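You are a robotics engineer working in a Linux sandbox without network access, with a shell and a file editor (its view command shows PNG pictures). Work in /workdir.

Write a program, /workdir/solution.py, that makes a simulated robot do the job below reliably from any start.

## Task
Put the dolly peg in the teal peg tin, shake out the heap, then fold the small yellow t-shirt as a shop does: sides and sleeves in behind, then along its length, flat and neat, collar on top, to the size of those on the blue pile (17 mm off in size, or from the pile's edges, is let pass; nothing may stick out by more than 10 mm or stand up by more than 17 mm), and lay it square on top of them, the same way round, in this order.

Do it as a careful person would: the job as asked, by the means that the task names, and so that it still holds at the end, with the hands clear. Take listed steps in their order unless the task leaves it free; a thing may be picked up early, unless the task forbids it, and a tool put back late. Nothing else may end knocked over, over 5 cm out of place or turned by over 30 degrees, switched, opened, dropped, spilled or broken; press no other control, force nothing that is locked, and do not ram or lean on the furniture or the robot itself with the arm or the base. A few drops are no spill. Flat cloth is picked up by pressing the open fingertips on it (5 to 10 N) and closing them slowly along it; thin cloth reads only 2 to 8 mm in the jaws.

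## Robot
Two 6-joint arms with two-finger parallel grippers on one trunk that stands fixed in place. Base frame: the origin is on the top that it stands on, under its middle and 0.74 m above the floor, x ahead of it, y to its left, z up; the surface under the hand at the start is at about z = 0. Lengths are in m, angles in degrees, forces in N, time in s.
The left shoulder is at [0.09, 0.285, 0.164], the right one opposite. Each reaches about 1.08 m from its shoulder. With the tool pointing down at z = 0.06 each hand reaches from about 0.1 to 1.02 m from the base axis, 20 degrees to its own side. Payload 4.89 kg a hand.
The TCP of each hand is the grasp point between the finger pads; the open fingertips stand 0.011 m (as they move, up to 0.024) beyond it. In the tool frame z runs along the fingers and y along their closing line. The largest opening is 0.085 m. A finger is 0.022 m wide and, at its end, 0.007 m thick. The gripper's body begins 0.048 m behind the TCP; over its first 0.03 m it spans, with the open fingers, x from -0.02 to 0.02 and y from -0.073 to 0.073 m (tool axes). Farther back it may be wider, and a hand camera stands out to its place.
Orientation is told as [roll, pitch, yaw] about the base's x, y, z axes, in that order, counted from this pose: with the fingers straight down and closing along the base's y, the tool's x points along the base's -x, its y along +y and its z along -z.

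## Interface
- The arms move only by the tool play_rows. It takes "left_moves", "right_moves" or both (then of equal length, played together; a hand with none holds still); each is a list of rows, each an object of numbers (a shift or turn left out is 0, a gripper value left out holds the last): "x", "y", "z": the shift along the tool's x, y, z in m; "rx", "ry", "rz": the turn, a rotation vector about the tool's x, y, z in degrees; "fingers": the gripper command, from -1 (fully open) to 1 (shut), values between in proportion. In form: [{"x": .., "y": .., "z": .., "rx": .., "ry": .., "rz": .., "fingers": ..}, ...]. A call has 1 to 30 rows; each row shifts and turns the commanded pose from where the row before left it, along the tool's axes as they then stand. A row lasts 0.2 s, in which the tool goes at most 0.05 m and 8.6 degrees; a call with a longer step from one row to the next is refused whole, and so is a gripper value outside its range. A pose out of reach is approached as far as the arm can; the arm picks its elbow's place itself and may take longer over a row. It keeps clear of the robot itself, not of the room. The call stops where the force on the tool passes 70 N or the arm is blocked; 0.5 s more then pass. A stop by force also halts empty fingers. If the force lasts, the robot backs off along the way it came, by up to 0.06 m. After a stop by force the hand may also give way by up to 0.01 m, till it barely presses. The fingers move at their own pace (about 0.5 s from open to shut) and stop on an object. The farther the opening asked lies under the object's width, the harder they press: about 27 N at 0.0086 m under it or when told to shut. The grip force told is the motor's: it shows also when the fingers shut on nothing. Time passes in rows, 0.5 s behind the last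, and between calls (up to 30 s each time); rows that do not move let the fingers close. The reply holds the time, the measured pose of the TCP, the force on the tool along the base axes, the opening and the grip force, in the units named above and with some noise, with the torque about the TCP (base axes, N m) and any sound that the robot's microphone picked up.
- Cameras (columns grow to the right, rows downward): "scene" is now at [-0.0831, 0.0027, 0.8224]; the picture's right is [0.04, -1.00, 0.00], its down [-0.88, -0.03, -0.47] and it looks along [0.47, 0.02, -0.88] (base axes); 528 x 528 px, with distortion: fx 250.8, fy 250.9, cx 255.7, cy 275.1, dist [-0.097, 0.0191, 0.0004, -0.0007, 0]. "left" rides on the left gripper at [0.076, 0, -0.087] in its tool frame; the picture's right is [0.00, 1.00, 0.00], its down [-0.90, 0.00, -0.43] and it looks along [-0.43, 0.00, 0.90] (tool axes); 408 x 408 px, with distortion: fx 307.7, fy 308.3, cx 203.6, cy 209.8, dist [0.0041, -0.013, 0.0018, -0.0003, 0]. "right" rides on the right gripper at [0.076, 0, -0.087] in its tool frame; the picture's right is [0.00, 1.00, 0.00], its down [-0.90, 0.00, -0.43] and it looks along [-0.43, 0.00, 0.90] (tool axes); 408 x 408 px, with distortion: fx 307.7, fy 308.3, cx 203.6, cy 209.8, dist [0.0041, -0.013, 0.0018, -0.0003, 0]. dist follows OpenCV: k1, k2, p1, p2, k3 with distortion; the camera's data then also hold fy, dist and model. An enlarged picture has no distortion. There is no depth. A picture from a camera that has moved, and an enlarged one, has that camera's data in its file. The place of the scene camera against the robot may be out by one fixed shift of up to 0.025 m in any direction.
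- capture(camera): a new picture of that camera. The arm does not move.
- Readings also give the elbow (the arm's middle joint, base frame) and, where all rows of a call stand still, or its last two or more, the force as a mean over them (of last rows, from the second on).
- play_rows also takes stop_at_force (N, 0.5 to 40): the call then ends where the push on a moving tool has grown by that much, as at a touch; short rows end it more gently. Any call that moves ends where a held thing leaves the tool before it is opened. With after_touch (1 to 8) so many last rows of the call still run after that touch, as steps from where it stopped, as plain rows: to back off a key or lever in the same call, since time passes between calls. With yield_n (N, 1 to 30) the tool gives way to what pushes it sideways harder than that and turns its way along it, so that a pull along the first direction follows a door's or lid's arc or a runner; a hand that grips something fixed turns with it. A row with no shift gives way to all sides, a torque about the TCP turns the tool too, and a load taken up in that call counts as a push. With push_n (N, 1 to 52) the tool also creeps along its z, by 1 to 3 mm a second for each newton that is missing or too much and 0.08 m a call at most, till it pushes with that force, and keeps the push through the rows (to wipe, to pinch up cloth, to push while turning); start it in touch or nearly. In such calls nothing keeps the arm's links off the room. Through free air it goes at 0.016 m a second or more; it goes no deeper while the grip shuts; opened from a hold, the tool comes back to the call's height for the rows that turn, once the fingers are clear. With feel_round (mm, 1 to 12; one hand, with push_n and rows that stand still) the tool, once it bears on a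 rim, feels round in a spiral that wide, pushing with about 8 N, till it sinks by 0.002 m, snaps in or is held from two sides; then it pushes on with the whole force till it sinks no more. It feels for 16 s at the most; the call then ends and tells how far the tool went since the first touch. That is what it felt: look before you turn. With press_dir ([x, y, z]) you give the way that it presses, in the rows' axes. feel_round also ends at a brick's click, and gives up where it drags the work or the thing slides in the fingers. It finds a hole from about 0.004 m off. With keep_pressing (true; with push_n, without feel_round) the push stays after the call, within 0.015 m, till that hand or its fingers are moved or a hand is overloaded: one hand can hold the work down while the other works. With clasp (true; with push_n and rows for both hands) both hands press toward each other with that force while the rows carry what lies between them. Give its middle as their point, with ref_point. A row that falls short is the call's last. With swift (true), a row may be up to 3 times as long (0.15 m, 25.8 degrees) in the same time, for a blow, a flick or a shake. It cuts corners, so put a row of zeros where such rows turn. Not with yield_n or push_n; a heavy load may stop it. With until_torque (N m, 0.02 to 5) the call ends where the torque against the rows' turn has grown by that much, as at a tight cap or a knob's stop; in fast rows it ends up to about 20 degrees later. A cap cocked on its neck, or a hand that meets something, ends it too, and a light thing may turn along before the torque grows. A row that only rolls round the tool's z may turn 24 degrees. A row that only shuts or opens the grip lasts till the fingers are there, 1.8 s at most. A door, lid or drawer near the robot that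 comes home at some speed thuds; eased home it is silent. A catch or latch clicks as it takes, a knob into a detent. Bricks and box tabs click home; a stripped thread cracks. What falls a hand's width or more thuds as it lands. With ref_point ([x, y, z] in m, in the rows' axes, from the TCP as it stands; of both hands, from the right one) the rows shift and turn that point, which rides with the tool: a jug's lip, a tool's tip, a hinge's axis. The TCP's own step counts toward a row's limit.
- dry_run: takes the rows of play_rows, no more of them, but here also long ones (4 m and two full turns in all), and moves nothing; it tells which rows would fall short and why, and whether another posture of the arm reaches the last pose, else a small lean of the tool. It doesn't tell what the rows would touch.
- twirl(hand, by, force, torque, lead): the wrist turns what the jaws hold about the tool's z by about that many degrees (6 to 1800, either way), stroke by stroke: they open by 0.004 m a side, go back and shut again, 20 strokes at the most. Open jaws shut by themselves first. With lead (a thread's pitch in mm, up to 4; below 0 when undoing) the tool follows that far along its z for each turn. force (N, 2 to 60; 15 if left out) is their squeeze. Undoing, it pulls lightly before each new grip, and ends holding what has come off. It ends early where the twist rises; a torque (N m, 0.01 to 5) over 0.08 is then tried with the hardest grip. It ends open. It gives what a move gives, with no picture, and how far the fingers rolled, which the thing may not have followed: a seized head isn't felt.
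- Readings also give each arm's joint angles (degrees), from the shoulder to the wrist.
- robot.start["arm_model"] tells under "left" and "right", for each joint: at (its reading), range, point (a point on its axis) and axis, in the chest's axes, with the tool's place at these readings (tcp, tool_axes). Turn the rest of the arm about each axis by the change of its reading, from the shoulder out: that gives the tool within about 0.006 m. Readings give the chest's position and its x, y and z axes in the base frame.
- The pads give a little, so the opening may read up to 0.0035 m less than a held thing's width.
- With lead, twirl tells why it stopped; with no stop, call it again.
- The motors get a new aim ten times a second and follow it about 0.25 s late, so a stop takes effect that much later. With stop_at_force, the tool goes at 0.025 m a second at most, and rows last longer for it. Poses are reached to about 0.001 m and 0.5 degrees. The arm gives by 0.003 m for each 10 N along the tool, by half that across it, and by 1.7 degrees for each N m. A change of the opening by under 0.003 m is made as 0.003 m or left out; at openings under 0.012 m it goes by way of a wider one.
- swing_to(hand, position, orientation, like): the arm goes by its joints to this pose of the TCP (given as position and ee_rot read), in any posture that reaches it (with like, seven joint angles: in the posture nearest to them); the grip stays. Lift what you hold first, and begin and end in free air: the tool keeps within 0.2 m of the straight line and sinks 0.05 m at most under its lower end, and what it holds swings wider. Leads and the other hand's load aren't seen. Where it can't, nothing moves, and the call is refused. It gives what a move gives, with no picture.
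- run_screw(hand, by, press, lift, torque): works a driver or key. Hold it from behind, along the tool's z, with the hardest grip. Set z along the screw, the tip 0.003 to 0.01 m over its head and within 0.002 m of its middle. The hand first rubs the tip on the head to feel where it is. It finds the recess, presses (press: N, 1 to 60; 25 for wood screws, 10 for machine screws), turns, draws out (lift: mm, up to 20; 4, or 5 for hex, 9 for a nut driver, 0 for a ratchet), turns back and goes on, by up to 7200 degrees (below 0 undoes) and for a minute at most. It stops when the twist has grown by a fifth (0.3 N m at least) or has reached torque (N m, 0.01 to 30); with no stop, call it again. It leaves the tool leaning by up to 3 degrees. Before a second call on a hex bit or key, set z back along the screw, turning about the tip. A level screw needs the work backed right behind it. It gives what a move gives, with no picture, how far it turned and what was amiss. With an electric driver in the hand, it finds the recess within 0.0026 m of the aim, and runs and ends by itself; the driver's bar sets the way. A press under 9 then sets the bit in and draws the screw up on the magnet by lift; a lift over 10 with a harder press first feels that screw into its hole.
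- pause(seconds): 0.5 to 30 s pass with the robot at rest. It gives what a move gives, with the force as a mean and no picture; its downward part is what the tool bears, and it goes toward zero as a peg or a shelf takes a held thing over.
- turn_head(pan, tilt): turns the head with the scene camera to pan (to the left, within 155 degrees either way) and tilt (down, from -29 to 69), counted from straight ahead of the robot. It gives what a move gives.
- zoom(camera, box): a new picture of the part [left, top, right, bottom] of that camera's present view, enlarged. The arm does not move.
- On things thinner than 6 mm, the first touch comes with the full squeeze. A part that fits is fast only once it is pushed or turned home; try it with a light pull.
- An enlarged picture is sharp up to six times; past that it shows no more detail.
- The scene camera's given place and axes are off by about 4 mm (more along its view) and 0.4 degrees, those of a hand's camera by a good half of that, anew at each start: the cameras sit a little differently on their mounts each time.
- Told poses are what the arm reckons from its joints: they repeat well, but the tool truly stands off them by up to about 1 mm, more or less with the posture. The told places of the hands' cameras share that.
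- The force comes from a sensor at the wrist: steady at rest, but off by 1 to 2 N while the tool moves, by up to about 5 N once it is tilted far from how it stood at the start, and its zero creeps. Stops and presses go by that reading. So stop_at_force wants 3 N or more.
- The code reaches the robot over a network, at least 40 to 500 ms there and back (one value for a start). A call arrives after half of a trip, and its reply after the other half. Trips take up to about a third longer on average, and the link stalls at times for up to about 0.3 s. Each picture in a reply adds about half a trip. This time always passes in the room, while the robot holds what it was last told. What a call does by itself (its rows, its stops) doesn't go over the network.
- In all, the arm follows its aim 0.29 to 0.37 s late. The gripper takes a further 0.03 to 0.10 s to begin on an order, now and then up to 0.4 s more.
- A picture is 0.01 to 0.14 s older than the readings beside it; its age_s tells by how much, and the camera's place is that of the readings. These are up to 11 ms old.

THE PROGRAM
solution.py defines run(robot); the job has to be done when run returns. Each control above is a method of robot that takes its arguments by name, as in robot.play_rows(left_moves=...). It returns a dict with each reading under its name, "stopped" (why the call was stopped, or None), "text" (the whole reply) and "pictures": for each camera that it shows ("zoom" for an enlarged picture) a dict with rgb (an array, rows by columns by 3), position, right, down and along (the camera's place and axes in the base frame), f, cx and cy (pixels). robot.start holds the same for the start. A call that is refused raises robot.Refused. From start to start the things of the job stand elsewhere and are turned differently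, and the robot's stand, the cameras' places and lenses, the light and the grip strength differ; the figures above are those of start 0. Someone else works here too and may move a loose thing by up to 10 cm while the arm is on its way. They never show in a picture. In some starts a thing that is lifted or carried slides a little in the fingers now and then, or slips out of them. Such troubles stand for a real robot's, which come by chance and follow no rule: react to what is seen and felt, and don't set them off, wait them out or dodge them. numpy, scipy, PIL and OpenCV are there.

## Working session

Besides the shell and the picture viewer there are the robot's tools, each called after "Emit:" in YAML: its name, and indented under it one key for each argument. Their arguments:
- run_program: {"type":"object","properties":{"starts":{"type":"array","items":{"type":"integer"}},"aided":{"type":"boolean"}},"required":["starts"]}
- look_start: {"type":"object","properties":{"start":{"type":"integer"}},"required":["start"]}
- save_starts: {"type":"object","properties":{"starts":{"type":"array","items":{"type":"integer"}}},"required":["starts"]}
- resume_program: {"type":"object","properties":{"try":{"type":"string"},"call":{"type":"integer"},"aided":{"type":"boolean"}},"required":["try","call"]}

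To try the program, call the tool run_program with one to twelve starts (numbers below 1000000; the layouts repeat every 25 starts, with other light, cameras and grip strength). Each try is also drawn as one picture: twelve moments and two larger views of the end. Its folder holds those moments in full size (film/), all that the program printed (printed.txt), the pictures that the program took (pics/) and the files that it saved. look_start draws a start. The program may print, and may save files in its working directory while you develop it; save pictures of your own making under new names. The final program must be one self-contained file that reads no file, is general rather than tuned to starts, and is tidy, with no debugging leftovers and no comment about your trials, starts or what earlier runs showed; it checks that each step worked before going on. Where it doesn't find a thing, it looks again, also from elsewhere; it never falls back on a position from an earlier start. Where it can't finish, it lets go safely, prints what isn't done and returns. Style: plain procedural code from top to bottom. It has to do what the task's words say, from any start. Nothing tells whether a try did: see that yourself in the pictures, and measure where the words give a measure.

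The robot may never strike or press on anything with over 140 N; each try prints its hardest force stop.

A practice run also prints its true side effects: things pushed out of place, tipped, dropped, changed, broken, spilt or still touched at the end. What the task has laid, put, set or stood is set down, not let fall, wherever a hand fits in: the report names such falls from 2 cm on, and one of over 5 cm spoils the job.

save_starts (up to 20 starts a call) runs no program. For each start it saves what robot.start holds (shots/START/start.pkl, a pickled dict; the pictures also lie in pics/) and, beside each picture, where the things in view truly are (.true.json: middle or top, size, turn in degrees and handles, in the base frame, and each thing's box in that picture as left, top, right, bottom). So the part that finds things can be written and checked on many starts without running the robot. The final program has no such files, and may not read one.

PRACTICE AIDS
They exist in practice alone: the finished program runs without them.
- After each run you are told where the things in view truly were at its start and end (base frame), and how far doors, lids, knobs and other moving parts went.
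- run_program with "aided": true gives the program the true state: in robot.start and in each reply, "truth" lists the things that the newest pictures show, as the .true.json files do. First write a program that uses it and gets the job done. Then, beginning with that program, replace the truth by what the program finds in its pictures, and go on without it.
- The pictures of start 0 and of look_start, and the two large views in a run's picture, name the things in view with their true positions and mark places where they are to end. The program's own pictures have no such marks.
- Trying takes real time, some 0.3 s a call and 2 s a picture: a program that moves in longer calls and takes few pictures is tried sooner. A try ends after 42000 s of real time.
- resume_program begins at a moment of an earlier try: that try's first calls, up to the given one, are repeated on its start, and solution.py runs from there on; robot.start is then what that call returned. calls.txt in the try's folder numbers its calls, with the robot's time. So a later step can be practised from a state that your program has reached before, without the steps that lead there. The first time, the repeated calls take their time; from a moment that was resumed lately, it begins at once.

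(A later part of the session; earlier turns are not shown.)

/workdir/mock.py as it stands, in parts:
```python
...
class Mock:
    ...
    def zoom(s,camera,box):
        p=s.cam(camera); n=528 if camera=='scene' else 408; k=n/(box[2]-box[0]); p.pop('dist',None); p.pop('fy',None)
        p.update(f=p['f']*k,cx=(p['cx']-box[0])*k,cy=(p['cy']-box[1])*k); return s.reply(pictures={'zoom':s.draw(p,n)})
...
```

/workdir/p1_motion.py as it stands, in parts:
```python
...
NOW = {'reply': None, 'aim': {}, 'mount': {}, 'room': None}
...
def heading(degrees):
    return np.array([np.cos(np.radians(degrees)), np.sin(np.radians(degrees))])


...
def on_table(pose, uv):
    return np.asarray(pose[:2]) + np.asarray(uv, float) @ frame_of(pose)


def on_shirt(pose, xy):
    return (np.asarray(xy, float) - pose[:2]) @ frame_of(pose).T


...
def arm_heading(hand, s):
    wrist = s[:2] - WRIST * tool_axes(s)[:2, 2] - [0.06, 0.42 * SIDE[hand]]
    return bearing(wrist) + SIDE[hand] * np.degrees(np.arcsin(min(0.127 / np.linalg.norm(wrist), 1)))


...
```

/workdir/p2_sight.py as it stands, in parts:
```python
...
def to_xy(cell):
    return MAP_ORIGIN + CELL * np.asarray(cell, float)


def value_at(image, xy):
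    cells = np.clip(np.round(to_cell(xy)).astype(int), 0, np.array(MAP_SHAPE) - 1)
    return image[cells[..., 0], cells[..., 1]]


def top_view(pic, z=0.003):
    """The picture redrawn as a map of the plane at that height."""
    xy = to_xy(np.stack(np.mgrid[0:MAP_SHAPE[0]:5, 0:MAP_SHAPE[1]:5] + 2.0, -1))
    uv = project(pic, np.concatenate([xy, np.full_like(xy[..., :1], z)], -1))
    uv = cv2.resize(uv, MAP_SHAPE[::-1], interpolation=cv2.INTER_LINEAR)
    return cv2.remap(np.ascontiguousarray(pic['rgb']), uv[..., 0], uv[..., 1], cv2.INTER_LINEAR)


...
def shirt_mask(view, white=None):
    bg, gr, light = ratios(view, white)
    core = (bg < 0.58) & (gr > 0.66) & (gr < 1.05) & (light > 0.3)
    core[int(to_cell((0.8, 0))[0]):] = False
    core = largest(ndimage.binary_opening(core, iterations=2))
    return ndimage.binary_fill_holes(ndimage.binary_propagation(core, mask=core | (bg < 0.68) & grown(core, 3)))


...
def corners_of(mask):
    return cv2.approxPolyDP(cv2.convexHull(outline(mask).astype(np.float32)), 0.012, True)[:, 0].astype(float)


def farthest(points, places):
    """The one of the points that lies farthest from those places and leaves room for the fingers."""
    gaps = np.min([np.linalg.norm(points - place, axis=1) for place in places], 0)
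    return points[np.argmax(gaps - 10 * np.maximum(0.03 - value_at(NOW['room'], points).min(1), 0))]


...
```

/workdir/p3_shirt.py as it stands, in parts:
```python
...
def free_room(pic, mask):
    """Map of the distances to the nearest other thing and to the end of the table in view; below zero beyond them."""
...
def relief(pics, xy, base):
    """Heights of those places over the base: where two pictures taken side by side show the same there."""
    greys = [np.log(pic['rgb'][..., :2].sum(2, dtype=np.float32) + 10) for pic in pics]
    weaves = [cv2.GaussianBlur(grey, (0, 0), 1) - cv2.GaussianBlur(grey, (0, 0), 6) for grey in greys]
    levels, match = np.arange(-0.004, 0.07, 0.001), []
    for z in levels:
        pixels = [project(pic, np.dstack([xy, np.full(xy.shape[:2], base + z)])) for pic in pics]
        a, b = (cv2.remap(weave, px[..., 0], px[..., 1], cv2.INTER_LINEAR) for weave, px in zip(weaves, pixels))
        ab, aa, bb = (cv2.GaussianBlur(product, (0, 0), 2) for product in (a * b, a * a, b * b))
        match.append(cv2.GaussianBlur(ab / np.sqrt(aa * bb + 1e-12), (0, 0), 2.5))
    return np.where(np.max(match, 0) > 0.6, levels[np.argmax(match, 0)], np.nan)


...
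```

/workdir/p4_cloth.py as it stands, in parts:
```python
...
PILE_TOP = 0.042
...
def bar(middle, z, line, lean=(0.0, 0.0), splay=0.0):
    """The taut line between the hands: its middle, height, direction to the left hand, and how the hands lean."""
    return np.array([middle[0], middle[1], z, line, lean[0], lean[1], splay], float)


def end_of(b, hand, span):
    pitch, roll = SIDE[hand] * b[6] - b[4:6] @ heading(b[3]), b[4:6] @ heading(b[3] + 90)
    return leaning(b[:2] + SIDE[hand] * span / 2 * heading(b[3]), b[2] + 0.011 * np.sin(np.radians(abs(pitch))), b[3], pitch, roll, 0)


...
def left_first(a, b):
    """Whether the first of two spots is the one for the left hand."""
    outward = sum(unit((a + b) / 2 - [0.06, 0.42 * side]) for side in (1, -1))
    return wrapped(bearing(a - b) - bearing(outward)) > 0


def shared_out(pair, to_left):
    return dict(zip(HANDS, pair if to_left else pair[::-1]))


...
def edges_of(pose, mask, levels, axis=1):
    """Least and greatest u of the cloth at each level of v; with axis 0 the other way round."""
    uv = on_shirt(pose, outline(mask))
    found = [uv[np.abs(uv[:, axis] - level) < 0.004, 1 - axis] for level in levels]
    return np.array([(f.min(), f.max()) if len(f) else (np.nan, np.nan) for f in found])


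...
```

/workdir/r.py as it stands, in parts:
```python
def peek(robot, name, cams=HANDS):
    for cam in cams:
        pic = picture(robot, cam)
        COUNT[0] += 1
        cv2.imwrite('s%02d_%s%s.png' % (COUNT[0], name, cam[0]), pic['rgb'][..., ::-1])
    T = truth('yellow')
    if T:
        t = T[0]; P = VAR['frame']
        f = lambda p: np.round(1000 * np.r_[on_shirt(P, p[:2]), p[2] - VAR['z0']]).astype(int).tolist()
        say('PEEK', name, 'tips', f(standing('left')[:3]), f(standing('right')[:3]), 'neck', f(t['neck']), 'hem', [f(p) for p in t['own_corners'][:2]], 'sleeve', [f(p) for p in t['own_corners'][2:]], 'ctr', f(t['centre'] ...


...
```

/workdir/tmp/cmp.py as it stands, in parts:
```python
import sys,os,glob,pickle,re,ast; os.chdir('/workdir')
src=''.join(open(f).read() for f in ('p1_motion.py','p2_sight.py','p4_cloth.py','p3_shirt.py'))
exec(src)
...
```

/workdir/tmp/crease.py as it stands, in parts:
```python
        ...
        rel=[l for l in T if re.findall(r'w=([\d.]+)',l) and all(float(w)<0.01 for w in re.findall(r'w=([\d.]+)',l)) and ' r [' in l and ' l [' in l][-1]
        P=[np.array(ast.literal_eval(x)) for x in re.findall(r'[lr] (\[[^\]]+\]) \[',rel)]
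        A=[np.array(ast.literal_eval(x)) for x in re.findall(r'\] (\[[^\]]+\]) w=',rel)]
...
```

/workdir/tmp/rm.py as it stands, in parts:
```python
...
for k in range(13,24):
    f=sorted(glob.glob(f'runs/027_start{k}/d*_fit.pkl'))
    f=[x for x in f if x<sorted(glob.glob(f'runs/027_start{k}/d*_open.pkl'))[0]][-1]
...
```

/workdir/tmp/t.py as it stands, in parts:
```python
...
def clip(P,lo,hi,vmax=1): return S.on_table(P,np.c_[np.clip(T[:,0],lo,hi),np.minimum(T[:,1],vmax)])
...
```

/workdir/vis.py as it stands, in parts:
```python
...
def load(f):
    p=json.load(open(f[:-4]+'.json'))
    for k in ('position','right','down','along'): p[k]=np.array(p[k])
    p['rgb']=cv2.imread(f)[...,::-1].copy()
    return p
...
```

```bash
cd /workdir; grep "PEEK\|PROFILE\|GRIP\|across\|RELIEF\|Error\|splay\|fall short" runs/033_start11/log.txt | cut -c1-240; python3 vm.py 033 '^s.*(early|low|up)|z.*_end' 0.75
```

```text
PROFILE strip [0.323, 0.187, 126.768] lo [-94. -93. -92. -91. -90. -90. -90. -90. -89. -89.] hi [92. 92. 92. 90. 86. 92. 92. 92. 89. 87.] v -4.0 439.0
splay 6 heel 0
GRIP 0 0.0027 [('left', np.float64(0.044), 0.0048), ('right', np.float64(0.044), 0.0039)]
PROFILE packet [0.322, 0.191, 126.267] lo [-92. -91. -91. -91. -92.  nan  nan  nan  nan  nan] hi [92. 92. 91. 90. 92. nan nan nan nan nan] v -6.0 235.0
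RELIEF packet [0.006 0.023 0.036 0.041 0.042] known 0.79
PEEK table tips [99, 68, 339] [-317, 599, 250] neck [3, -2, 2] hem [[36, 55, 21], [-15, 61, 16]] sleeve [[48, 72, 9], [-43, 94, 9]] ctr [0, 129, 12] cor [[-86, 4, 2], [-89, 229, 10], [85, 228, 19], [89, 7, 5]] top 41
across [-0.072  0.072] level 0.069 length 0.234
splay 3 heel 18
GRIP 0 0.0045 [('left', np.float64(0.066), 0.0075), ('right', np.float64(0.066), 0.0075)]
PEEK pinch tips [74, 68, 14] [-75, 69, 12] neck [1, 48, 7] hem [[40, 72, 28], [-22, 72, 25]] sleeve [[48, 79, 6], [-44, 103, 9]] ctr [0, 139, 13] cor [[-91, 57, 25], [-88, 238, 10], [86, 235, 19], [96, 68, 6]] top 44
PEEK early tips [-75, 139, 130] [73, 138, 129] neck [-2, 156, 138] hem [[-44, 123, 129], [22, 117, 117]] sleeve [[-47, 149, 113], [40, 148, 81]] ctr [-1, 172, 63] cor [[-92, 235, 3], [86, 247, 5], [94, 126, 143], [-90, 125, 142]] top 153
PEEK low tips [-74, 58, 28] [74, 58, 27] neck [-2, 74, 38] hem [[-42, 46, 25], [21, 49, 13]] sleeve [[-48, 71, 21], [41, 96, 8]] ctr [-1, 128, 14] cor [[-91, 222, 10], [91, 225, 18], [95, 45, 40], [-91, 43, 38]] top 48
PEEK up tips [-74, -24, 83] [75, -23, 83] neck [-5, 5, 2] hem [[-43, 44, 5], [22, 48, 7]] sleeve [[-49, 69, 18], [41, 96, 10]] ctr [0, 126, 12] cor [[-91, 222, 10], [91, 226, 15], [90, 13, 15], [-94, 21, 23]] top 34
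PROFILE end [0.334, -0.189, 9.743] lo [-96. -93. -91. -90. -87.  nan  nan  nan  nan  nan] hi [92. 95. 94. 95. 95. nan nan nan nan nan] v -2.0 234.0
RELIEF end [0.018 0.028 0.039 0.041 0.042] known 0.75
PEEK end tips [-645, -198, 208] [110, 92, 272] neck [-5, 5, 2] hem [[-43, 44, 5], [22, 48, 7]] sleeve [[-49, 69, 18], [41, 96, 10]] ctr [0, 126, 12] cor [[-91, 222, 10], [91, 226, 15], [90, 13, 15], [-94, 21, 23]] top 34
PEEK back tips [-645, -198, 208] [-1, 187, 58] neck [-4, 5, 2] hem [[-43, 44, 5], [22, 48, 7]] sleeve [[-49, 69, 17], [41, 96, 10]] ctr [0, 126, 11] cor [[-91, 223, 9], [91, 226, 14], [90, 13, 14], [-94, 21, 24]] top 34
PEEK side tips [-645, -198, 208] [72, 116, 58] neck [-2, 5, 2] hem [[-43, 44, 5], [23, 48, 6]] sleeve [[-48, 68, 17], [41, 96, 10]] ctr [1, 126, 11] cor [[-91, 222, 11], [92, 226, 13], [93, 13, 8], [-92, 20, 24]] top 34
PROFILE endb [0.334, -0.189, 9.743] lo [-94. -91. -91. -90. -88.  nan  nan  nan  nan  nan] hi [95. 97. 95. 96. 95. nan nan nan nan nan] v -2.0 234.0
RELIEF endb [0.015 0.026 0.036 0.041 0.042] known 0.75
(600, 1800, 3)
```

View /workdir/tmp/a.png

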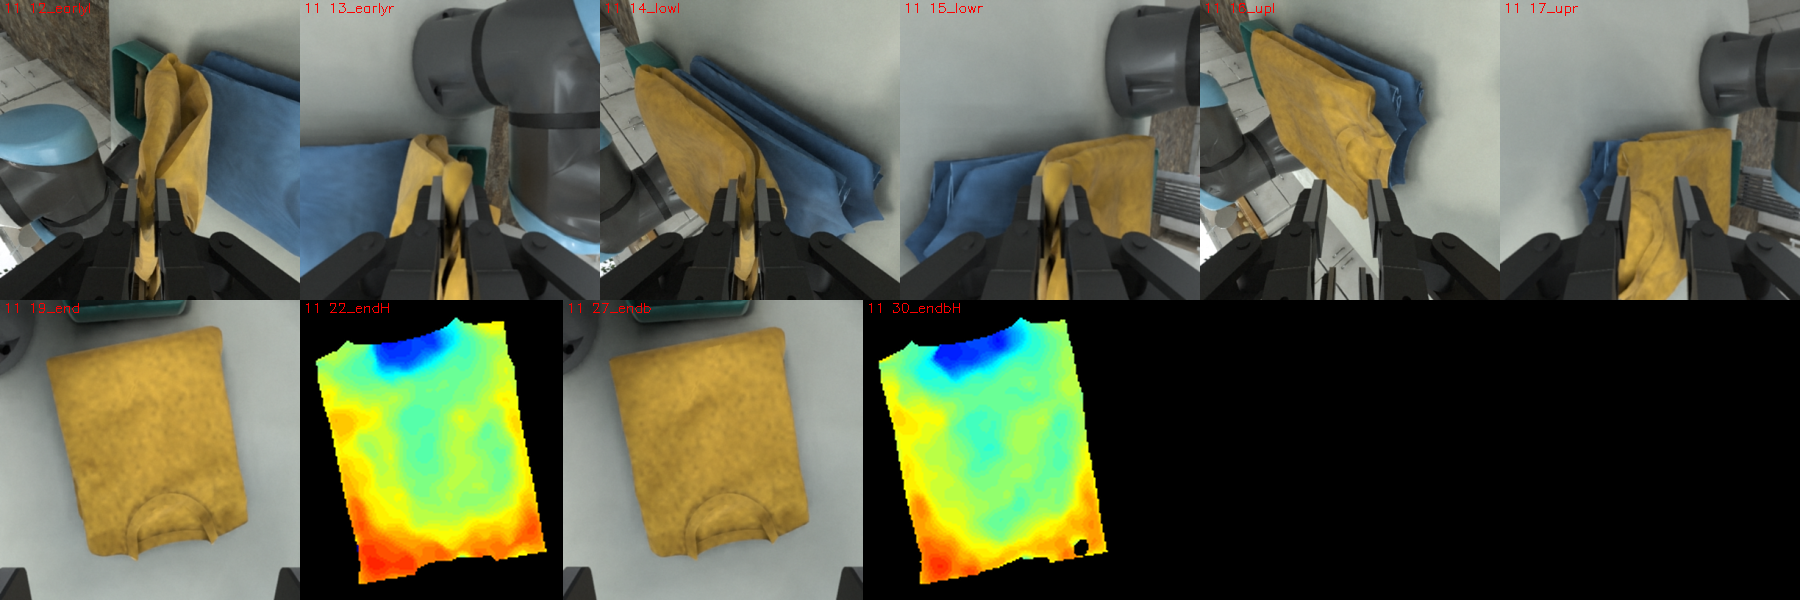

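```bash
cd /workdir
cat > tmp/par.py <<'E'
import sys,os,glob,pickle,re,ast; os.chdir('/workdir')
exec(''.join(open(f).read() for f in ('p1_motion.py','p2_sight.py','p4_cloth.py','p3_shirt.py')))
say=lambda *a:None
for d in sorted(glob.glob('runs/02[579]_*')):
    L=open(d+'/log.txt').read().split('\n')
    fits=sorted(glob.glob(d+'/d*_fit.pkl'),key=lambda f:int(re.findall(r'/d(\d+)',f)[0]))
    rel=[];last=None;seq=[];hist=[]
    for i,l in enumerate(L):
        if l.startswith('  t='): hist.append(l)
        if l.startswith('FIT'):
            ps=[]
            for h in hist[::-1]:
                if ' w=0.03' in h or 'w=0.05' in h or 'w=0.04' in h:
                    ps=[ast.literal_eval(x)[:2] for x in re.findall(r'[lr] (\[[^\]]+\])',h)]; break
            nxt=[x for x in L[i:i+6] if x.startswith('==')]
            seq.append((l,ps,nxt[0] if nxt else ''))
    if len(seq)!=len(fits): continue
    out=[]
    for (l,ps,nxt),f in zip(seq,fits):
        if 'spread' not in nxt: out.append('O' if 'open' in nxt else '-'); continue
        D=pickle.load(open(f,'rb')); pic=D['pic']; mask=shirt_mask(top_view(pic)); NOW['room']=free_room(pic,mask)
        t=[t for t in D['truth'] if 'yellow' in t['name']][0]
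        pose=np.array(ast.literal_eval(l[4:l.index(']')+1])); score=float(l.split('score')[1].split()[0])
        c=farthest(corners_of(mask),np.array(ps)); far=farthest(corners_of(mask),[c])
        def what(p):
            ds=[np.linalg.norm(np.array(q[:2])-p) for q in t['own_corners']+[t['neck']]]
            return 'HHSSN'[np.argmin(ds)] if min(ds)<0.05 else 'n' if ds[4]<0.12 else '?'
        if np.linalg.norm(far-c)>0.43:
            s=shared_out((far,c),left_first(far,c))
            out.append('D[L%s R%s sc%.2f v%.2f/%.2f c%d room%.3f]'%(what(s['left']),what(s['right']),score,on_shirt(pose,s['left'])[1],on_shirt(pose,s['right'])[1],pose[2],value_at(NOW['room'],s['left']).min()))
        else: out.append('h[%s sc%.2f v%.2f]'%(what(c),score,on_shirt(pose,c)[1]))
    print(d[5:],' '.join(out))
E
python3 tmp/par.py
```

```text
025_start12 h[S sc0.26 v0.10] O - h[N sc0.32 v0.04] h[? sc0.26 v0.11]
025_start13 h[S sc0.23 v-0.00] h[? sc0.35 v0.01] h[S sc0.36 v-0.00] h[? sc0.30 v0.17] h[n sc0.40 v0.01] D[L? RS sc0.27 v0.06/0.20 c186 room0.083]
025_start14 h[S sc0.27 v0.21] h[S sc0.50 v0.12] h[? sc0.48 v0.08] O - h[S sc0.49 v0.12] O O
025_start15 h[S sc0.28 v0.28] O O -
025_start16 h[S sc0.25 v0.21] O O - O h[S sc0.28 v0.25] O
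025_start17 h[S sc0.24 v0.24] h[H sc0.29 v0.20] h[n sc0.52 v0.00] D[LS R? sc0.34 v0.37/0.08 c263 room0.154] h[H sc0.33 v0.14] D[LH R? sc0.31 v0.11/0.10 c14 room0.120]
025_start18 h[S sc0.23 v0.13] O h[S sc0.27 v0.02] O h[S sc0.26 v0.13]
025_start19 h[N sc0.30 v0.21] h[S sc0.45 v0.12] O O h[S sc0.27 v0.22] O
025_start20 h[S sc0.28 v0.10] O O - D[L? RS sc0.40 v0.43/0.14 c229 room0.094] O O - O
025_start21 h[S sc0.26 v0.10] O O - O h[S sc0.26 v-0.00] O
025_start22 h[N sc0.27 v0.10] O O - D[L? RS sc0.45 v0.44/0.11 c239 room0.087] O -
025_start23 h[N sc0.29 v0.20] h[S sc0.39 v0.12] O O - D[L? RS sc0.45 v0.44/0.11 c235 room0.078] O O
027_start12 
027_start13 h[S sc0.24 v0.12] h[? sc0.33 v0.42] O O -
027_start14 h[N sc0.27 v0.20] D[LH Rn sc0.36 v0.43/-0.00 c293 room0.129] O O - O O -
027_start15 h[S sc0.23 v0.22] O -
027_start16 h[S sc0.26 v0.24] O O -
027_start17 h[S sc0.25 v0.18] O O - O -
027_start18 h[S sc0.23 v0.15] D[LH RS sc0.29 v0.06/0.23 c78 room0.065] h[S sc0.35 v0.11] O -
027_start19 h[S sc0.30 v0.09] D[LS R? sc0.32 v0.41/-0.04 c19 room0.050] O O -
027_start20 h[S sc0.26 v0.24] O -
027_start21 h[N sc0.26 v0.10] h[H sc0.26 v0.33] O O -
027_start22 h[N sc0.26 v0.20] h[H sc0.29 v-0.00] O O -
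027_start23 h[S sc0.30 v0.09] h[? sc0.34 v0.03] O h[H sc0.30 v0.13] O -
029_start1 h[N sc0.26 v0.18] D[LH RN sc0.39 v0.43/-0.00 c293 room0.102] D[LH RN sc0.38 v0.44/-0.01 c310 room0.007] D[LH RN sc0.38 v0.44/-0.01 c310 room0.006] D[LH RN sc0.46 v0.44/-0.01 c312 room0.026] D[LH RN sc0.45 v0.44/-0.00 c312 room0.024] D[LH RN sc0.38 v0.43/0.00 c305 room0.065] D[LH RN sc0.50 v0.43/-0.01 c313 room0.020] D[LH RN sc0.50 v0.44/-0.00 c313 room0.022] h[H sc0.39 v0.42] -
029_start10 h[S sc0.23 v0.06] O D[LH RS sc0.37 v0.25/0.06 c-10 room0.054] O O -
029_start11 h[S sc0.26 v0.08] O O -
029_start12 h[N sc0.26 v0.10] h[S sc0.26 v0.20] h[H sc0.30 v0.33] O O -
029_start2 h[S sc0.22 v0.09] D[LH RS sc0.39 v0.32/-0.04 c327 room0.049] O O -
029_start3 h[S sc0.28 v0.04] D[L? RS sc0.44 v0.35/0.12 c223 room0.076] O O -
029_start4 h[S sc0.27 v0.11] O O - h[n sc0.26 v0.02] -
029_start5 h[N sc0.27 v0.19] h[S sc0.31 v0.23] O O -
029_start6 h[S sc0.22 v0.20] O O -
029_start7 h[S sc0.24 v0.26] O O -
029_start8 h[S sc0.26 v0.06] D[LH RS sc0.35 v0.34/0.04 c236 room0.045] O O -
029_start9 h[n sc0.28 v0.05] O D[Ln RH sc0.34 v0.04/0.43 c113 room0.151] O O -
```

```bash
cd /workdir && cat > tmp/hem.py <<'E'
import sys,os,glob,pickle,re,ast; os.chdir('/workdir')
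exec(''.join(open(f).read() for f in ('p1_motion.py','p2_sight.py','p4_cloth.py','p3_shirt.py')))
R=[]
for d in sorted(glob.glob('runs/02[79]_*')+glob.glob('runs/03*')):
    fs=glob.glob(d+'/d*_packet.pkl'); L=open(d+'/log.txt').read()
    if len(fs)!=1: continue
    D=pickle.load(open(fs[0],'rb')); pic=D['pic']; mask=shirt_mask(top_view(pic,0.014),pic['white'])
    pose=np.array(ast.literal_eval(re.findall(r'PROFILE packet (\[[^\]]+\])',L)[-1])); sp=np.array(ast.literal_eval(re.findall(r'PROFILE strip (\[[^\]]+\])',L)[-1]))
    goals=np.array(ast.literal_eval(re.findall(r'goals (\[.*\])',L)[-1]))
    t=[t for t in D['truth'] if 'yellow' in t['name']][0]
    across=edges_of(pose,mask,[0.05,0.07]).mean(0)+[0.02,-0.02]
    top=edges_of(pose,mask,across,0)[:,0].mean(); length=edges_of(pose,mask,across*0.7,0)[:,1].mean()
    hem=np.sort(on_shirt(pose,np.array(t['own_corners'])[:2,:2])[:,1]); g=on_shirt(pose,on_table(sp,goals))[:,1].mean()
    R.append((length-top,g-top,hem.mean()-top))
    print(d[5:],'top %d len %d goal %d (%d) hem %s'%(1000*top,1000*(length-top),1000*(g-top),1000*goals[0,1],np.round(1000*(hem-top))))
R=np.array(R)
for cols in ([0],[1],[0,1]):
    A=np.c_[R[:,cols],np.ones(len(R))]; w=np.linalg.lstsq(A,R[:,2],rcond=None)[0]; print(cols,w.round(3),(A@w-R[:,2]).std().round(4))
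E
python3 tmp/hem.py
cat > tmp/rel.py <<'E'
import sys,os,glob,pickle,re,ast; os.chdir('/workdir')
exec(''.join(open(f).read() for f in ('p1_motion.py','p2_sight.py','p4_cloth.py','p3_shirt.py')))
out=[]
for d in sorted(glob.glob('runs/029_*')+glob.glob('runs/03*')):
    fs=sorted(glob.glob(d+'/d*_end*.pkl'),key=lambda f:int(re.findall(r'/d(\d+)',f)[0]))
    for a,b in zip(fs[::2],fs[1::2]):
        if 'endc' in a: break
        A,B=(pickle.load(open(f,'rb')) for f in (a,b)); zoom=A['pic']
        mask=shirt_mask(top_view(zoom,0.056),zoom['white']); box=ndimage.find_objects(mask.astype(int))[0]
        xy=to_xy(np.stack(np.mgrid[box],-1)); h=relief([zoom,B['pic']],xy,PILE_TOP)
        t=[t for t in A['truth'] if 'yellow' in t['name']][0]
        out.append((a[5:],h,ndimage.distance_transform_edt(mask)[box],t['top_z']-0.042))
pickle.dump(out,open('tmp/rel.pkl','wb'))
E
python3 tmp/rel.py; python3 - <<'E'
import pickle,numpy as np
from scipy import ndimage
for n,h,dist,top in pickle.load(open('/workdir/tmp/rel.pkl','rb')):
    a=np.where(dist>7,h,np.nan); m=np.nanmedian(a)
    f=ndimage.median_filter(np.nan_to_num(h),11); f=np.where(dist>7,f,0)
    o=ndimage.grey_opening(np.nan_to_num(np.where(dist>4,h,0)),7)
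    print(n[:28].ljust(28),'true %.0f med %.0f | raw %.0f  medf %.0f  open %.0f'%tuple(1000*np.array([top,m,np.nanmax(a)-m,f.max()-m,o.max()-m])))
E
```

```text
027_start13 top 14 len 213 goal 26 (28) hem [21. 30.]
027_start15 top 16 len 209 goal 16 (28) hem [14. 16.]
027_start16 top 13 len 213 goal 23 (28) hem [19. 29.]
027_start17 top 16 len 211 goal 30 (28) hem [18. 19.]
027_start18 top 23 len 201 goal 37 (28) hem [ 2. 13.]
027_start19 top 14 len 214 goal 21 (28) hem [20. 23.]
027_start20 top 14 len 213 goal 33 (28) hem [21. 22.]
027_start21 top 16 len 211 goal 21 (28) hem [16. 22.]
027_start22 top 12 len 217 goal 25 (28) hem [23. 25.]
027_start23 top 14 len 215 goal 17 (28) hem [17. 19.]
029_start10 top 15 len 212 goal 33 (32) hem [29. 32.]
029_start11 top 12 len 219 goal 31 (32) hem [32. 34.]
029_start12 top 14 len 215 goal 29 (32) hem [25. 32.]
029_start2 top 15 len 212 goal 21 (32) hem [22. 39.]
029_start3 top 12 len 217 goal 24 (32) hem [31. 57.]
029_start4 top 10 len 219 goal 40 (32) hem [28. 28.]
029_start5 top 11 len 218 goal 30 (32) hem [21. 25.]
029_start6 top 15 len 213 goal 21 (32) hem [24. 27.]
029_start7 top 14 len 214 goal 23 (32) hem [22. 27.]
029_start8 top 14 len 215 goal 23 (32) hem [26. 36.]
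029_start9 top 13 len 215 goal 29 (32) hem [22. 27.]
031_start11 top 11 len 221 goal 27 (32) hem [34. 36.]
032_start11 top 5 len 230 goal 50 (50) hem [53. 55.]
033_start11 top 8 len 225 goal 40 (45) hem [46. 52.]
[0] [ 1.641 -0.326] 0.0051
[1] [0.646 0.009] 0.0089
[0, 1] [ 1.55   0.131 -0.31 ] 0.005
029_start10/d46_end.pkl      true 55 med 33 | raw 37  medf 20  open 19
029_start10/d51_endb.pkl     true 43 med 28 | raw 42  medf 27  open 25
029_start10/d56_endb.pkl     true 39 med 26 | raw 44  medf 23  open 12
029_start11/d39_end.pkl      true 47 med 32 | raw 24  medf 23  open 23
029_start12/d47_end.pkl      true 43 med 33 | raw 37  medf 25  open 11
029_start12/d52_enda.pkl     true 40 med 30 | raw 40  medf 20  open 12
029_start12/d57_endb.pkl     true 35 med 27 | raw 43  medf 14  open 9
029_start3/d42_end.pkl       true 39 med 25 | raw 45  medf 31  open 30
029_start3/d47_enda.pkl      true 37 med 24 | raw 13  medf 13  open 12
029_start3/d52_endb.pkl      true 33 med 22 | raw 48  medf 33  open 26
029_start5/d43_end.pkl       true 40 med 23 | raw 47  medf 36  open 28
029_start6/d41_end.pkl       true 42 med 30 | raw 40  medf 14  open 13
029_start6/d46_enda.pkl      true 39 med 27 | raw 43  medf 40  open 34
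029_start6/d51_endb.pkl      true 32 med 25 | raw 45  medf 39  open 33
029_start7/d39_end.pkl       true 45 med 20 | raw 21  medf 20  open 19
029_start7/d44_endb.pkl      true 33 med 17 | raw 12  medf 9  open 9
029_start7/d49_endb.pkl      true 31 med 17 | raw 9  medf 8  open 8
029_start8/d43_end.pkl       true 52 med 36 | raw 34  medf 21  open 12
029_start9/d45_end.pkl       true 45 med 29 | raw 18  medf 17  open 16
029_start9/d50_enda.pkl      true 40 med 27 | raw 43  medf 26  open 13
029_start9/d55_endb.pkl      true 35 med 25 | raw 10  medf 9  open 9
031_start11/d28_end.pkl      true 44 med 31 | raw 19  medf 18  open 18
032_start11/d24_end.pkl      true 37 med 27 | raw 17  medf 16  open 16
033_start11/d20_end.pkl      true 35 med 28 | raw 14  medf 13  open 13
033_start11/d28_endb.pkl     true 35 med 26 | raw 16  medf 15  open 14
```

```bash
cd /workdir && python3 - <<'E'
s=open('p3_shirt.py').read()
s=s.replace("""    weaves = [cv2.GaussianBlur(grey, (0, 0), 1) - cv2.GaussianBlur(grey, (0, 0), 6) for grey in greys]
""","""    weaves = [ndimage.gaussian_filter(grey, 1) - ndimage.gaussian_filter(grey, (1, 5)) for grey in greys]
    weaves = [np.clip(weave, -0.015, 0.015) for weave in weaves]
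""")
open('p3_shirt.py','w').write(s)
E
python3 tmp/rel.py; python3 - <<'E'
import pickle,numpy as np,cv2
from scipy import ndimage
ims=[]
for n,h,dist,top in pickle.load(open('/workdir/tmp/rel.pkl','rb')):
    a=np.where(dist>7,h,np.nan); m=np.nanmedian(a)
    o=ndimage.grey_opening(np.nan_to_num(np.where(dist>4,h,0)),5)
    print(n[:28].ljust(28),'true %.0f med %.0f | raw %.0f  open %.0f'%tuple(1000*np.array([top,m,np.nanmax(a)-m,o.max()-m])),'known %.2f'%(np.isfinite(a).sum()/(dist>7).sum()))
    im=cv2.applyColorMap(np.clip((np.nan_to_num(h)-m+0.02)/0.045*255,0,255).astype('u1'),cv2.COLORMAP_JET)*(np.isfinite(h)&(dist>4))[...,None]
    ims.append(cv2.resize(im.astype('u1')[::-1,::-1],(200,220)))
ims+= [ims[0]*0]*(-len(ims)%9)
cv2.imwrite('/workdir/tmp/a.png',np.vstack([np.hstack(ims[i:i+9]) for i in range(0,len(ims),9)]))
E
```

```text
029_start10/d46_end.pkl      true 55 med 33 | raw 22  open 21 known 0.94
029_start10/d51_endb.pkl     true 43 med 28 | raw 16  open 16 known 0.96
029_start10/d56_endb.pkl     true 39 med 26 | raw 14  open 13 known 0.97
029_start11/d39_end.pkl      true 47 med 32 | raw 24  open 23 known 0.98
029_start12/d47_end.pkl      true 43 med 33 | raw 12  open 12 known 0.96
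029_start12/d52_enda.pkl     true 40 med 30 | raw 13  open 13 known 0.98
029_start12/d57_endb.pkl     true 35 med 27 | raw 43  open 10 known 0.97
029_start3/d42_end.pkl       true 39 med 26 | raw 12  open 11 known 0.99
029_start3/d47_enda.pkl      true 37 med 24 | raw 33  open 32 known 0.99
029_start3/d52_endb.pkl      true 33 med 22 | raw 13  open 11 known 1.00
029_start5/d43_end.pkl       true 40 med 23 | raw 12  open 12 known 0.99
029_start6/d41_end.pkl       true 42 med 30 | raw 14  open 14 known 0.95
029_start6/d46_enda.pkl      true 39 med 27 | raw 13  open 12 known 0.98
029_start6/d51_endb.pkl      true 32 med 25 | raw 8  open 7 known 0.99
029_start7/d39_end.pkl       true 45 med 21 | raw 19  open 19 known 0.99
029_start7/d44_endb.pkl      true 33 med 17 | raw 53  open 11 known 1.00
029_start7/d49_endb.pkl      true 31 med 17 | raw 9  open 8 known 0.99
029_start8/d43_end.pkl       true 52 med 36 | raw 34  open 15 known 0.94
029_start9/d45_end.pkl       true 45 med 29 | raw 17  open 17 known 0.99
029_start9/d50_enda.pkl      true 40 med 27 | raw 13  open 13 known 0.99
029_start9/d55_endb.pkl      true 35 med 25 | raw 10  open 9 known 0.99
031_start11/d28_end.pkl      true 44 med 31 | raw 19  open 18 known 0.98
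032_start11/d24_end.pkl      true 37 med 27 | raw 17  open 16 known 0.99
033_start11/d20_end.pkl      true 35 med 28 | raw 14  open 14 known 0.99
033_start11/d28_endb.pkl     true 35 med 27 | raw 14  open 14 known 0.98
```

View /workdir/tmp/a.png

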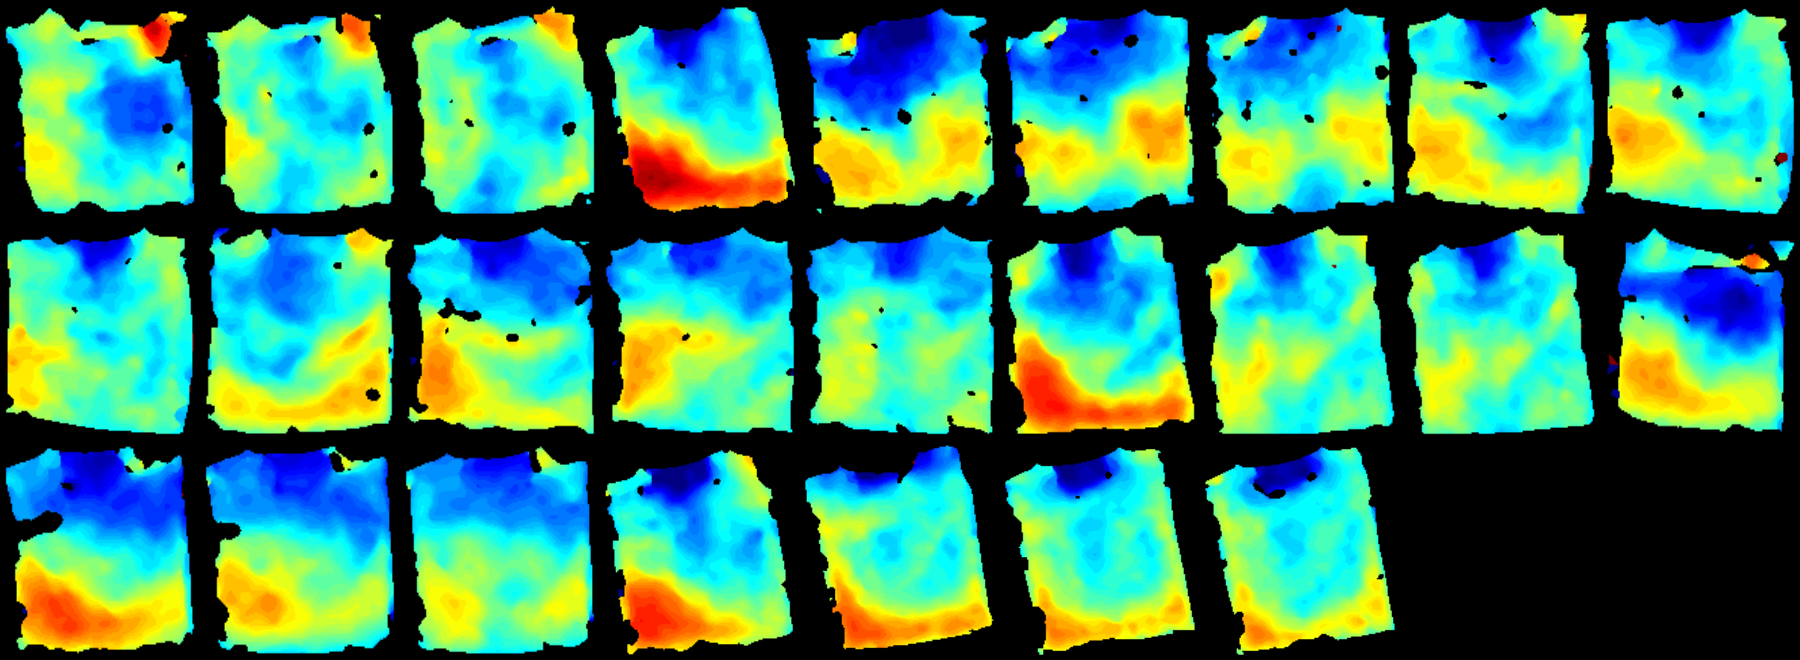

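```bash
cd /workdir && cat > tmp/cap.py <<'E'
import sys,os,glob,json; os.chdir('/workdir')
exec(''.join(open(f).read() for f in ('p1_motion.py','p2_sight.py','p4_cloth.py')))
out=[]
for k in range(25):
    T=json.load(open(f'shots/{k}/pics/000_scene.true.json'))['things']
    b=max([t for t in T if 'blue' in t['name']],key=lambda t:t['centre'][2]); c=b['yaw']+90; pile=np.r_[np.array(b['centre'][:2])+0.1145*heading(c),c]
    row=[]
    for heel in (0,10,18,26,34):
        B=bar(on_table(pile,(0,0.234)),0.214,c+90,-35*heading(c)-heel*heading(c+90),3); s=end_of(B,'right',0.148)
        h=arm_heading('right',s); row.append('%d:%3d'%(h,1000*(on_table(pile,(0.094,0.234))-[0.06,-0.42])@heading(h)))
    out.append((b['centre'][1],k,b['centre'][0],c,row))
for o in sorted(out): print(o)
E
python3 tmp/cap.py; grep -h "^splay 3\|^splay 1" runs/02[579]_*/log.txt | sort | uniq -c
```

```text
     10 splay 3 heel 10
      7 splay 3 heel 18
      5 splay 3 heel 26Traceback (most recent call last):
  File "/workdir/tmp/cap.py", line 6, in <module>
    b=max([t for t in T if 'blue' in t['name']],key=lambda t:t['centre'][2]); c=b['yaw']+90; pile=np.r_[np.array(b['centre'][:2])+0.1145*heading(c),c]
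ValueError: max() iterable argument is empty
```

```bash
cd /workdir && sed -i "s|    T=json.load(open(f'shots/{k}/pics/000_scene.true.json'))\['things'\]|    T=[t for f in glob.glob(f'shots/{k}/pics/*.true.json') for t in json.load(open(f))['things']]\n    if not any('blue' in t['name'] for t in T): print('none',k); continue|" tmp/cap.py && python3 tmp/cap.py; grep -h "== pile" runs/02[579]_*/log.txt | cut -c1-40 | sort -k4 | head -40 | awk '{printf "%s|", $0}'
```

```text
none 1
none 3
none 4
none 12
none 13
none 14
none 16
none 17
none 18
none 19
none 22
none 23
none 24
(-0.235, 10, 0.219, 2.0, ['-8: 28', '5: 50', '14: 63', '23: 73', '30: 81'])
(-0.232, 15, 0.222, 1.0, ['-8: 30', '5: 53', '15: 66', '23: 77', '30: 85'])
(-0.229, 5, 0.225, 2.0, ['-6: 37', '6: 59', '15: 72', '24: 82', '31: 89'])
(-0.219, 8, 0.221, -2.0, ['-4: 29', '8: 54', '17: 70', '25: 83', '32: 92'])
(-0.212, 7, 0.222, 4.0, ['-1: 46', '11: 69', '20: 82', '27: 93', '34:100'])
(-0.207, 11, 0.223, 10.0, ['1: 64', '13: 82', '21: 94', '29:102', '36:108'])
(-0.206, 6, 0.221, 1.0, ['0: 42', '12: 67', '21: 82', '28: 94', '35:103'])
(-0.201, 21, 0.216, 0.0, ['1: 39', '13: 65', '22: 81', '30: 94', '36:103'])
(-0.197, 2, 0.216, -3.0, ['2: 36', '14: 64', '23: 82', '30: 95', '36:106'])
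(-0.197, 20, 0.225, 1.0, ['2: 52', '14: 77', '22: 92', '29:104', '36:113'])
(-0.188, 0, 0.211, 3.0, ['5: 49', '17: 74', '25: 90', '33:102', '39:112'])
(-0.18, 9, 0.222, 4.0, ['7: 66', '18: 90', '26:105', '33:117', '39:125'])
== pile [  0.2932  -0.2638 -10.1602] [{'|== pile [ 0.3236 -0.2637 -6.9531] [{'nam|== pile [ 0.3271 -0.191   2.7745] [{'nam|== pile [ 0.3293 -0.2447 -5.6333] [{'nam|== pile [ 0.3299 -0.2122 -1.8932] [{'nam|== pile [ 0.3301 -0.2031 -3.1926] [{'nam|== pile [ 0.331  -0.2028 -1.3178] [{'nam|== pile [ 0.332  -0.2312  1.6479] [{'nam|== pile [ 0.333  -0.2024  0.9642] [{'nam|== pile [ 0.3344 -0.1891  9.7433] [{'nam|== pile [ 0.3347 -0.2286  0.5609] [{'nam|== pile [ 0.3348 -0.1894  0.3278] [{'nam|== pile [ 0.3352 -0.2049  3.5428] [{'nam|== pile [ 0.3352 -0.223  -2.0962] [{'nam|== pile [ 0.3353 -0.2176 -1.7756] [{'nam|== pile [ 0.3359 -0.1741  3.5068] [{'nam|== pile [ 0.337  -0.1766 -0.842 ] [{'nam|== pile [ 0.3372 -0.1911  0.4662] [{'nam|== pile [ 0.339  -0.2369  3.1586] [{'nam|== pile [ 0.339  -0.2448 -0.9043] [{'nam|== pile [ 0.3404 -0.1951  0.4981] [{'nam|== pile [ 0.3407 -0.2266  7.773 ] [{'nam|== pile [ 0.3407 -0.2272  1.0108] [{'nam|== pile [ 0.3408 -0.2269  0.89  ] [{'nam|== pile [ 0.3437 -0.2584 -1.4515] [{'nam|
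```

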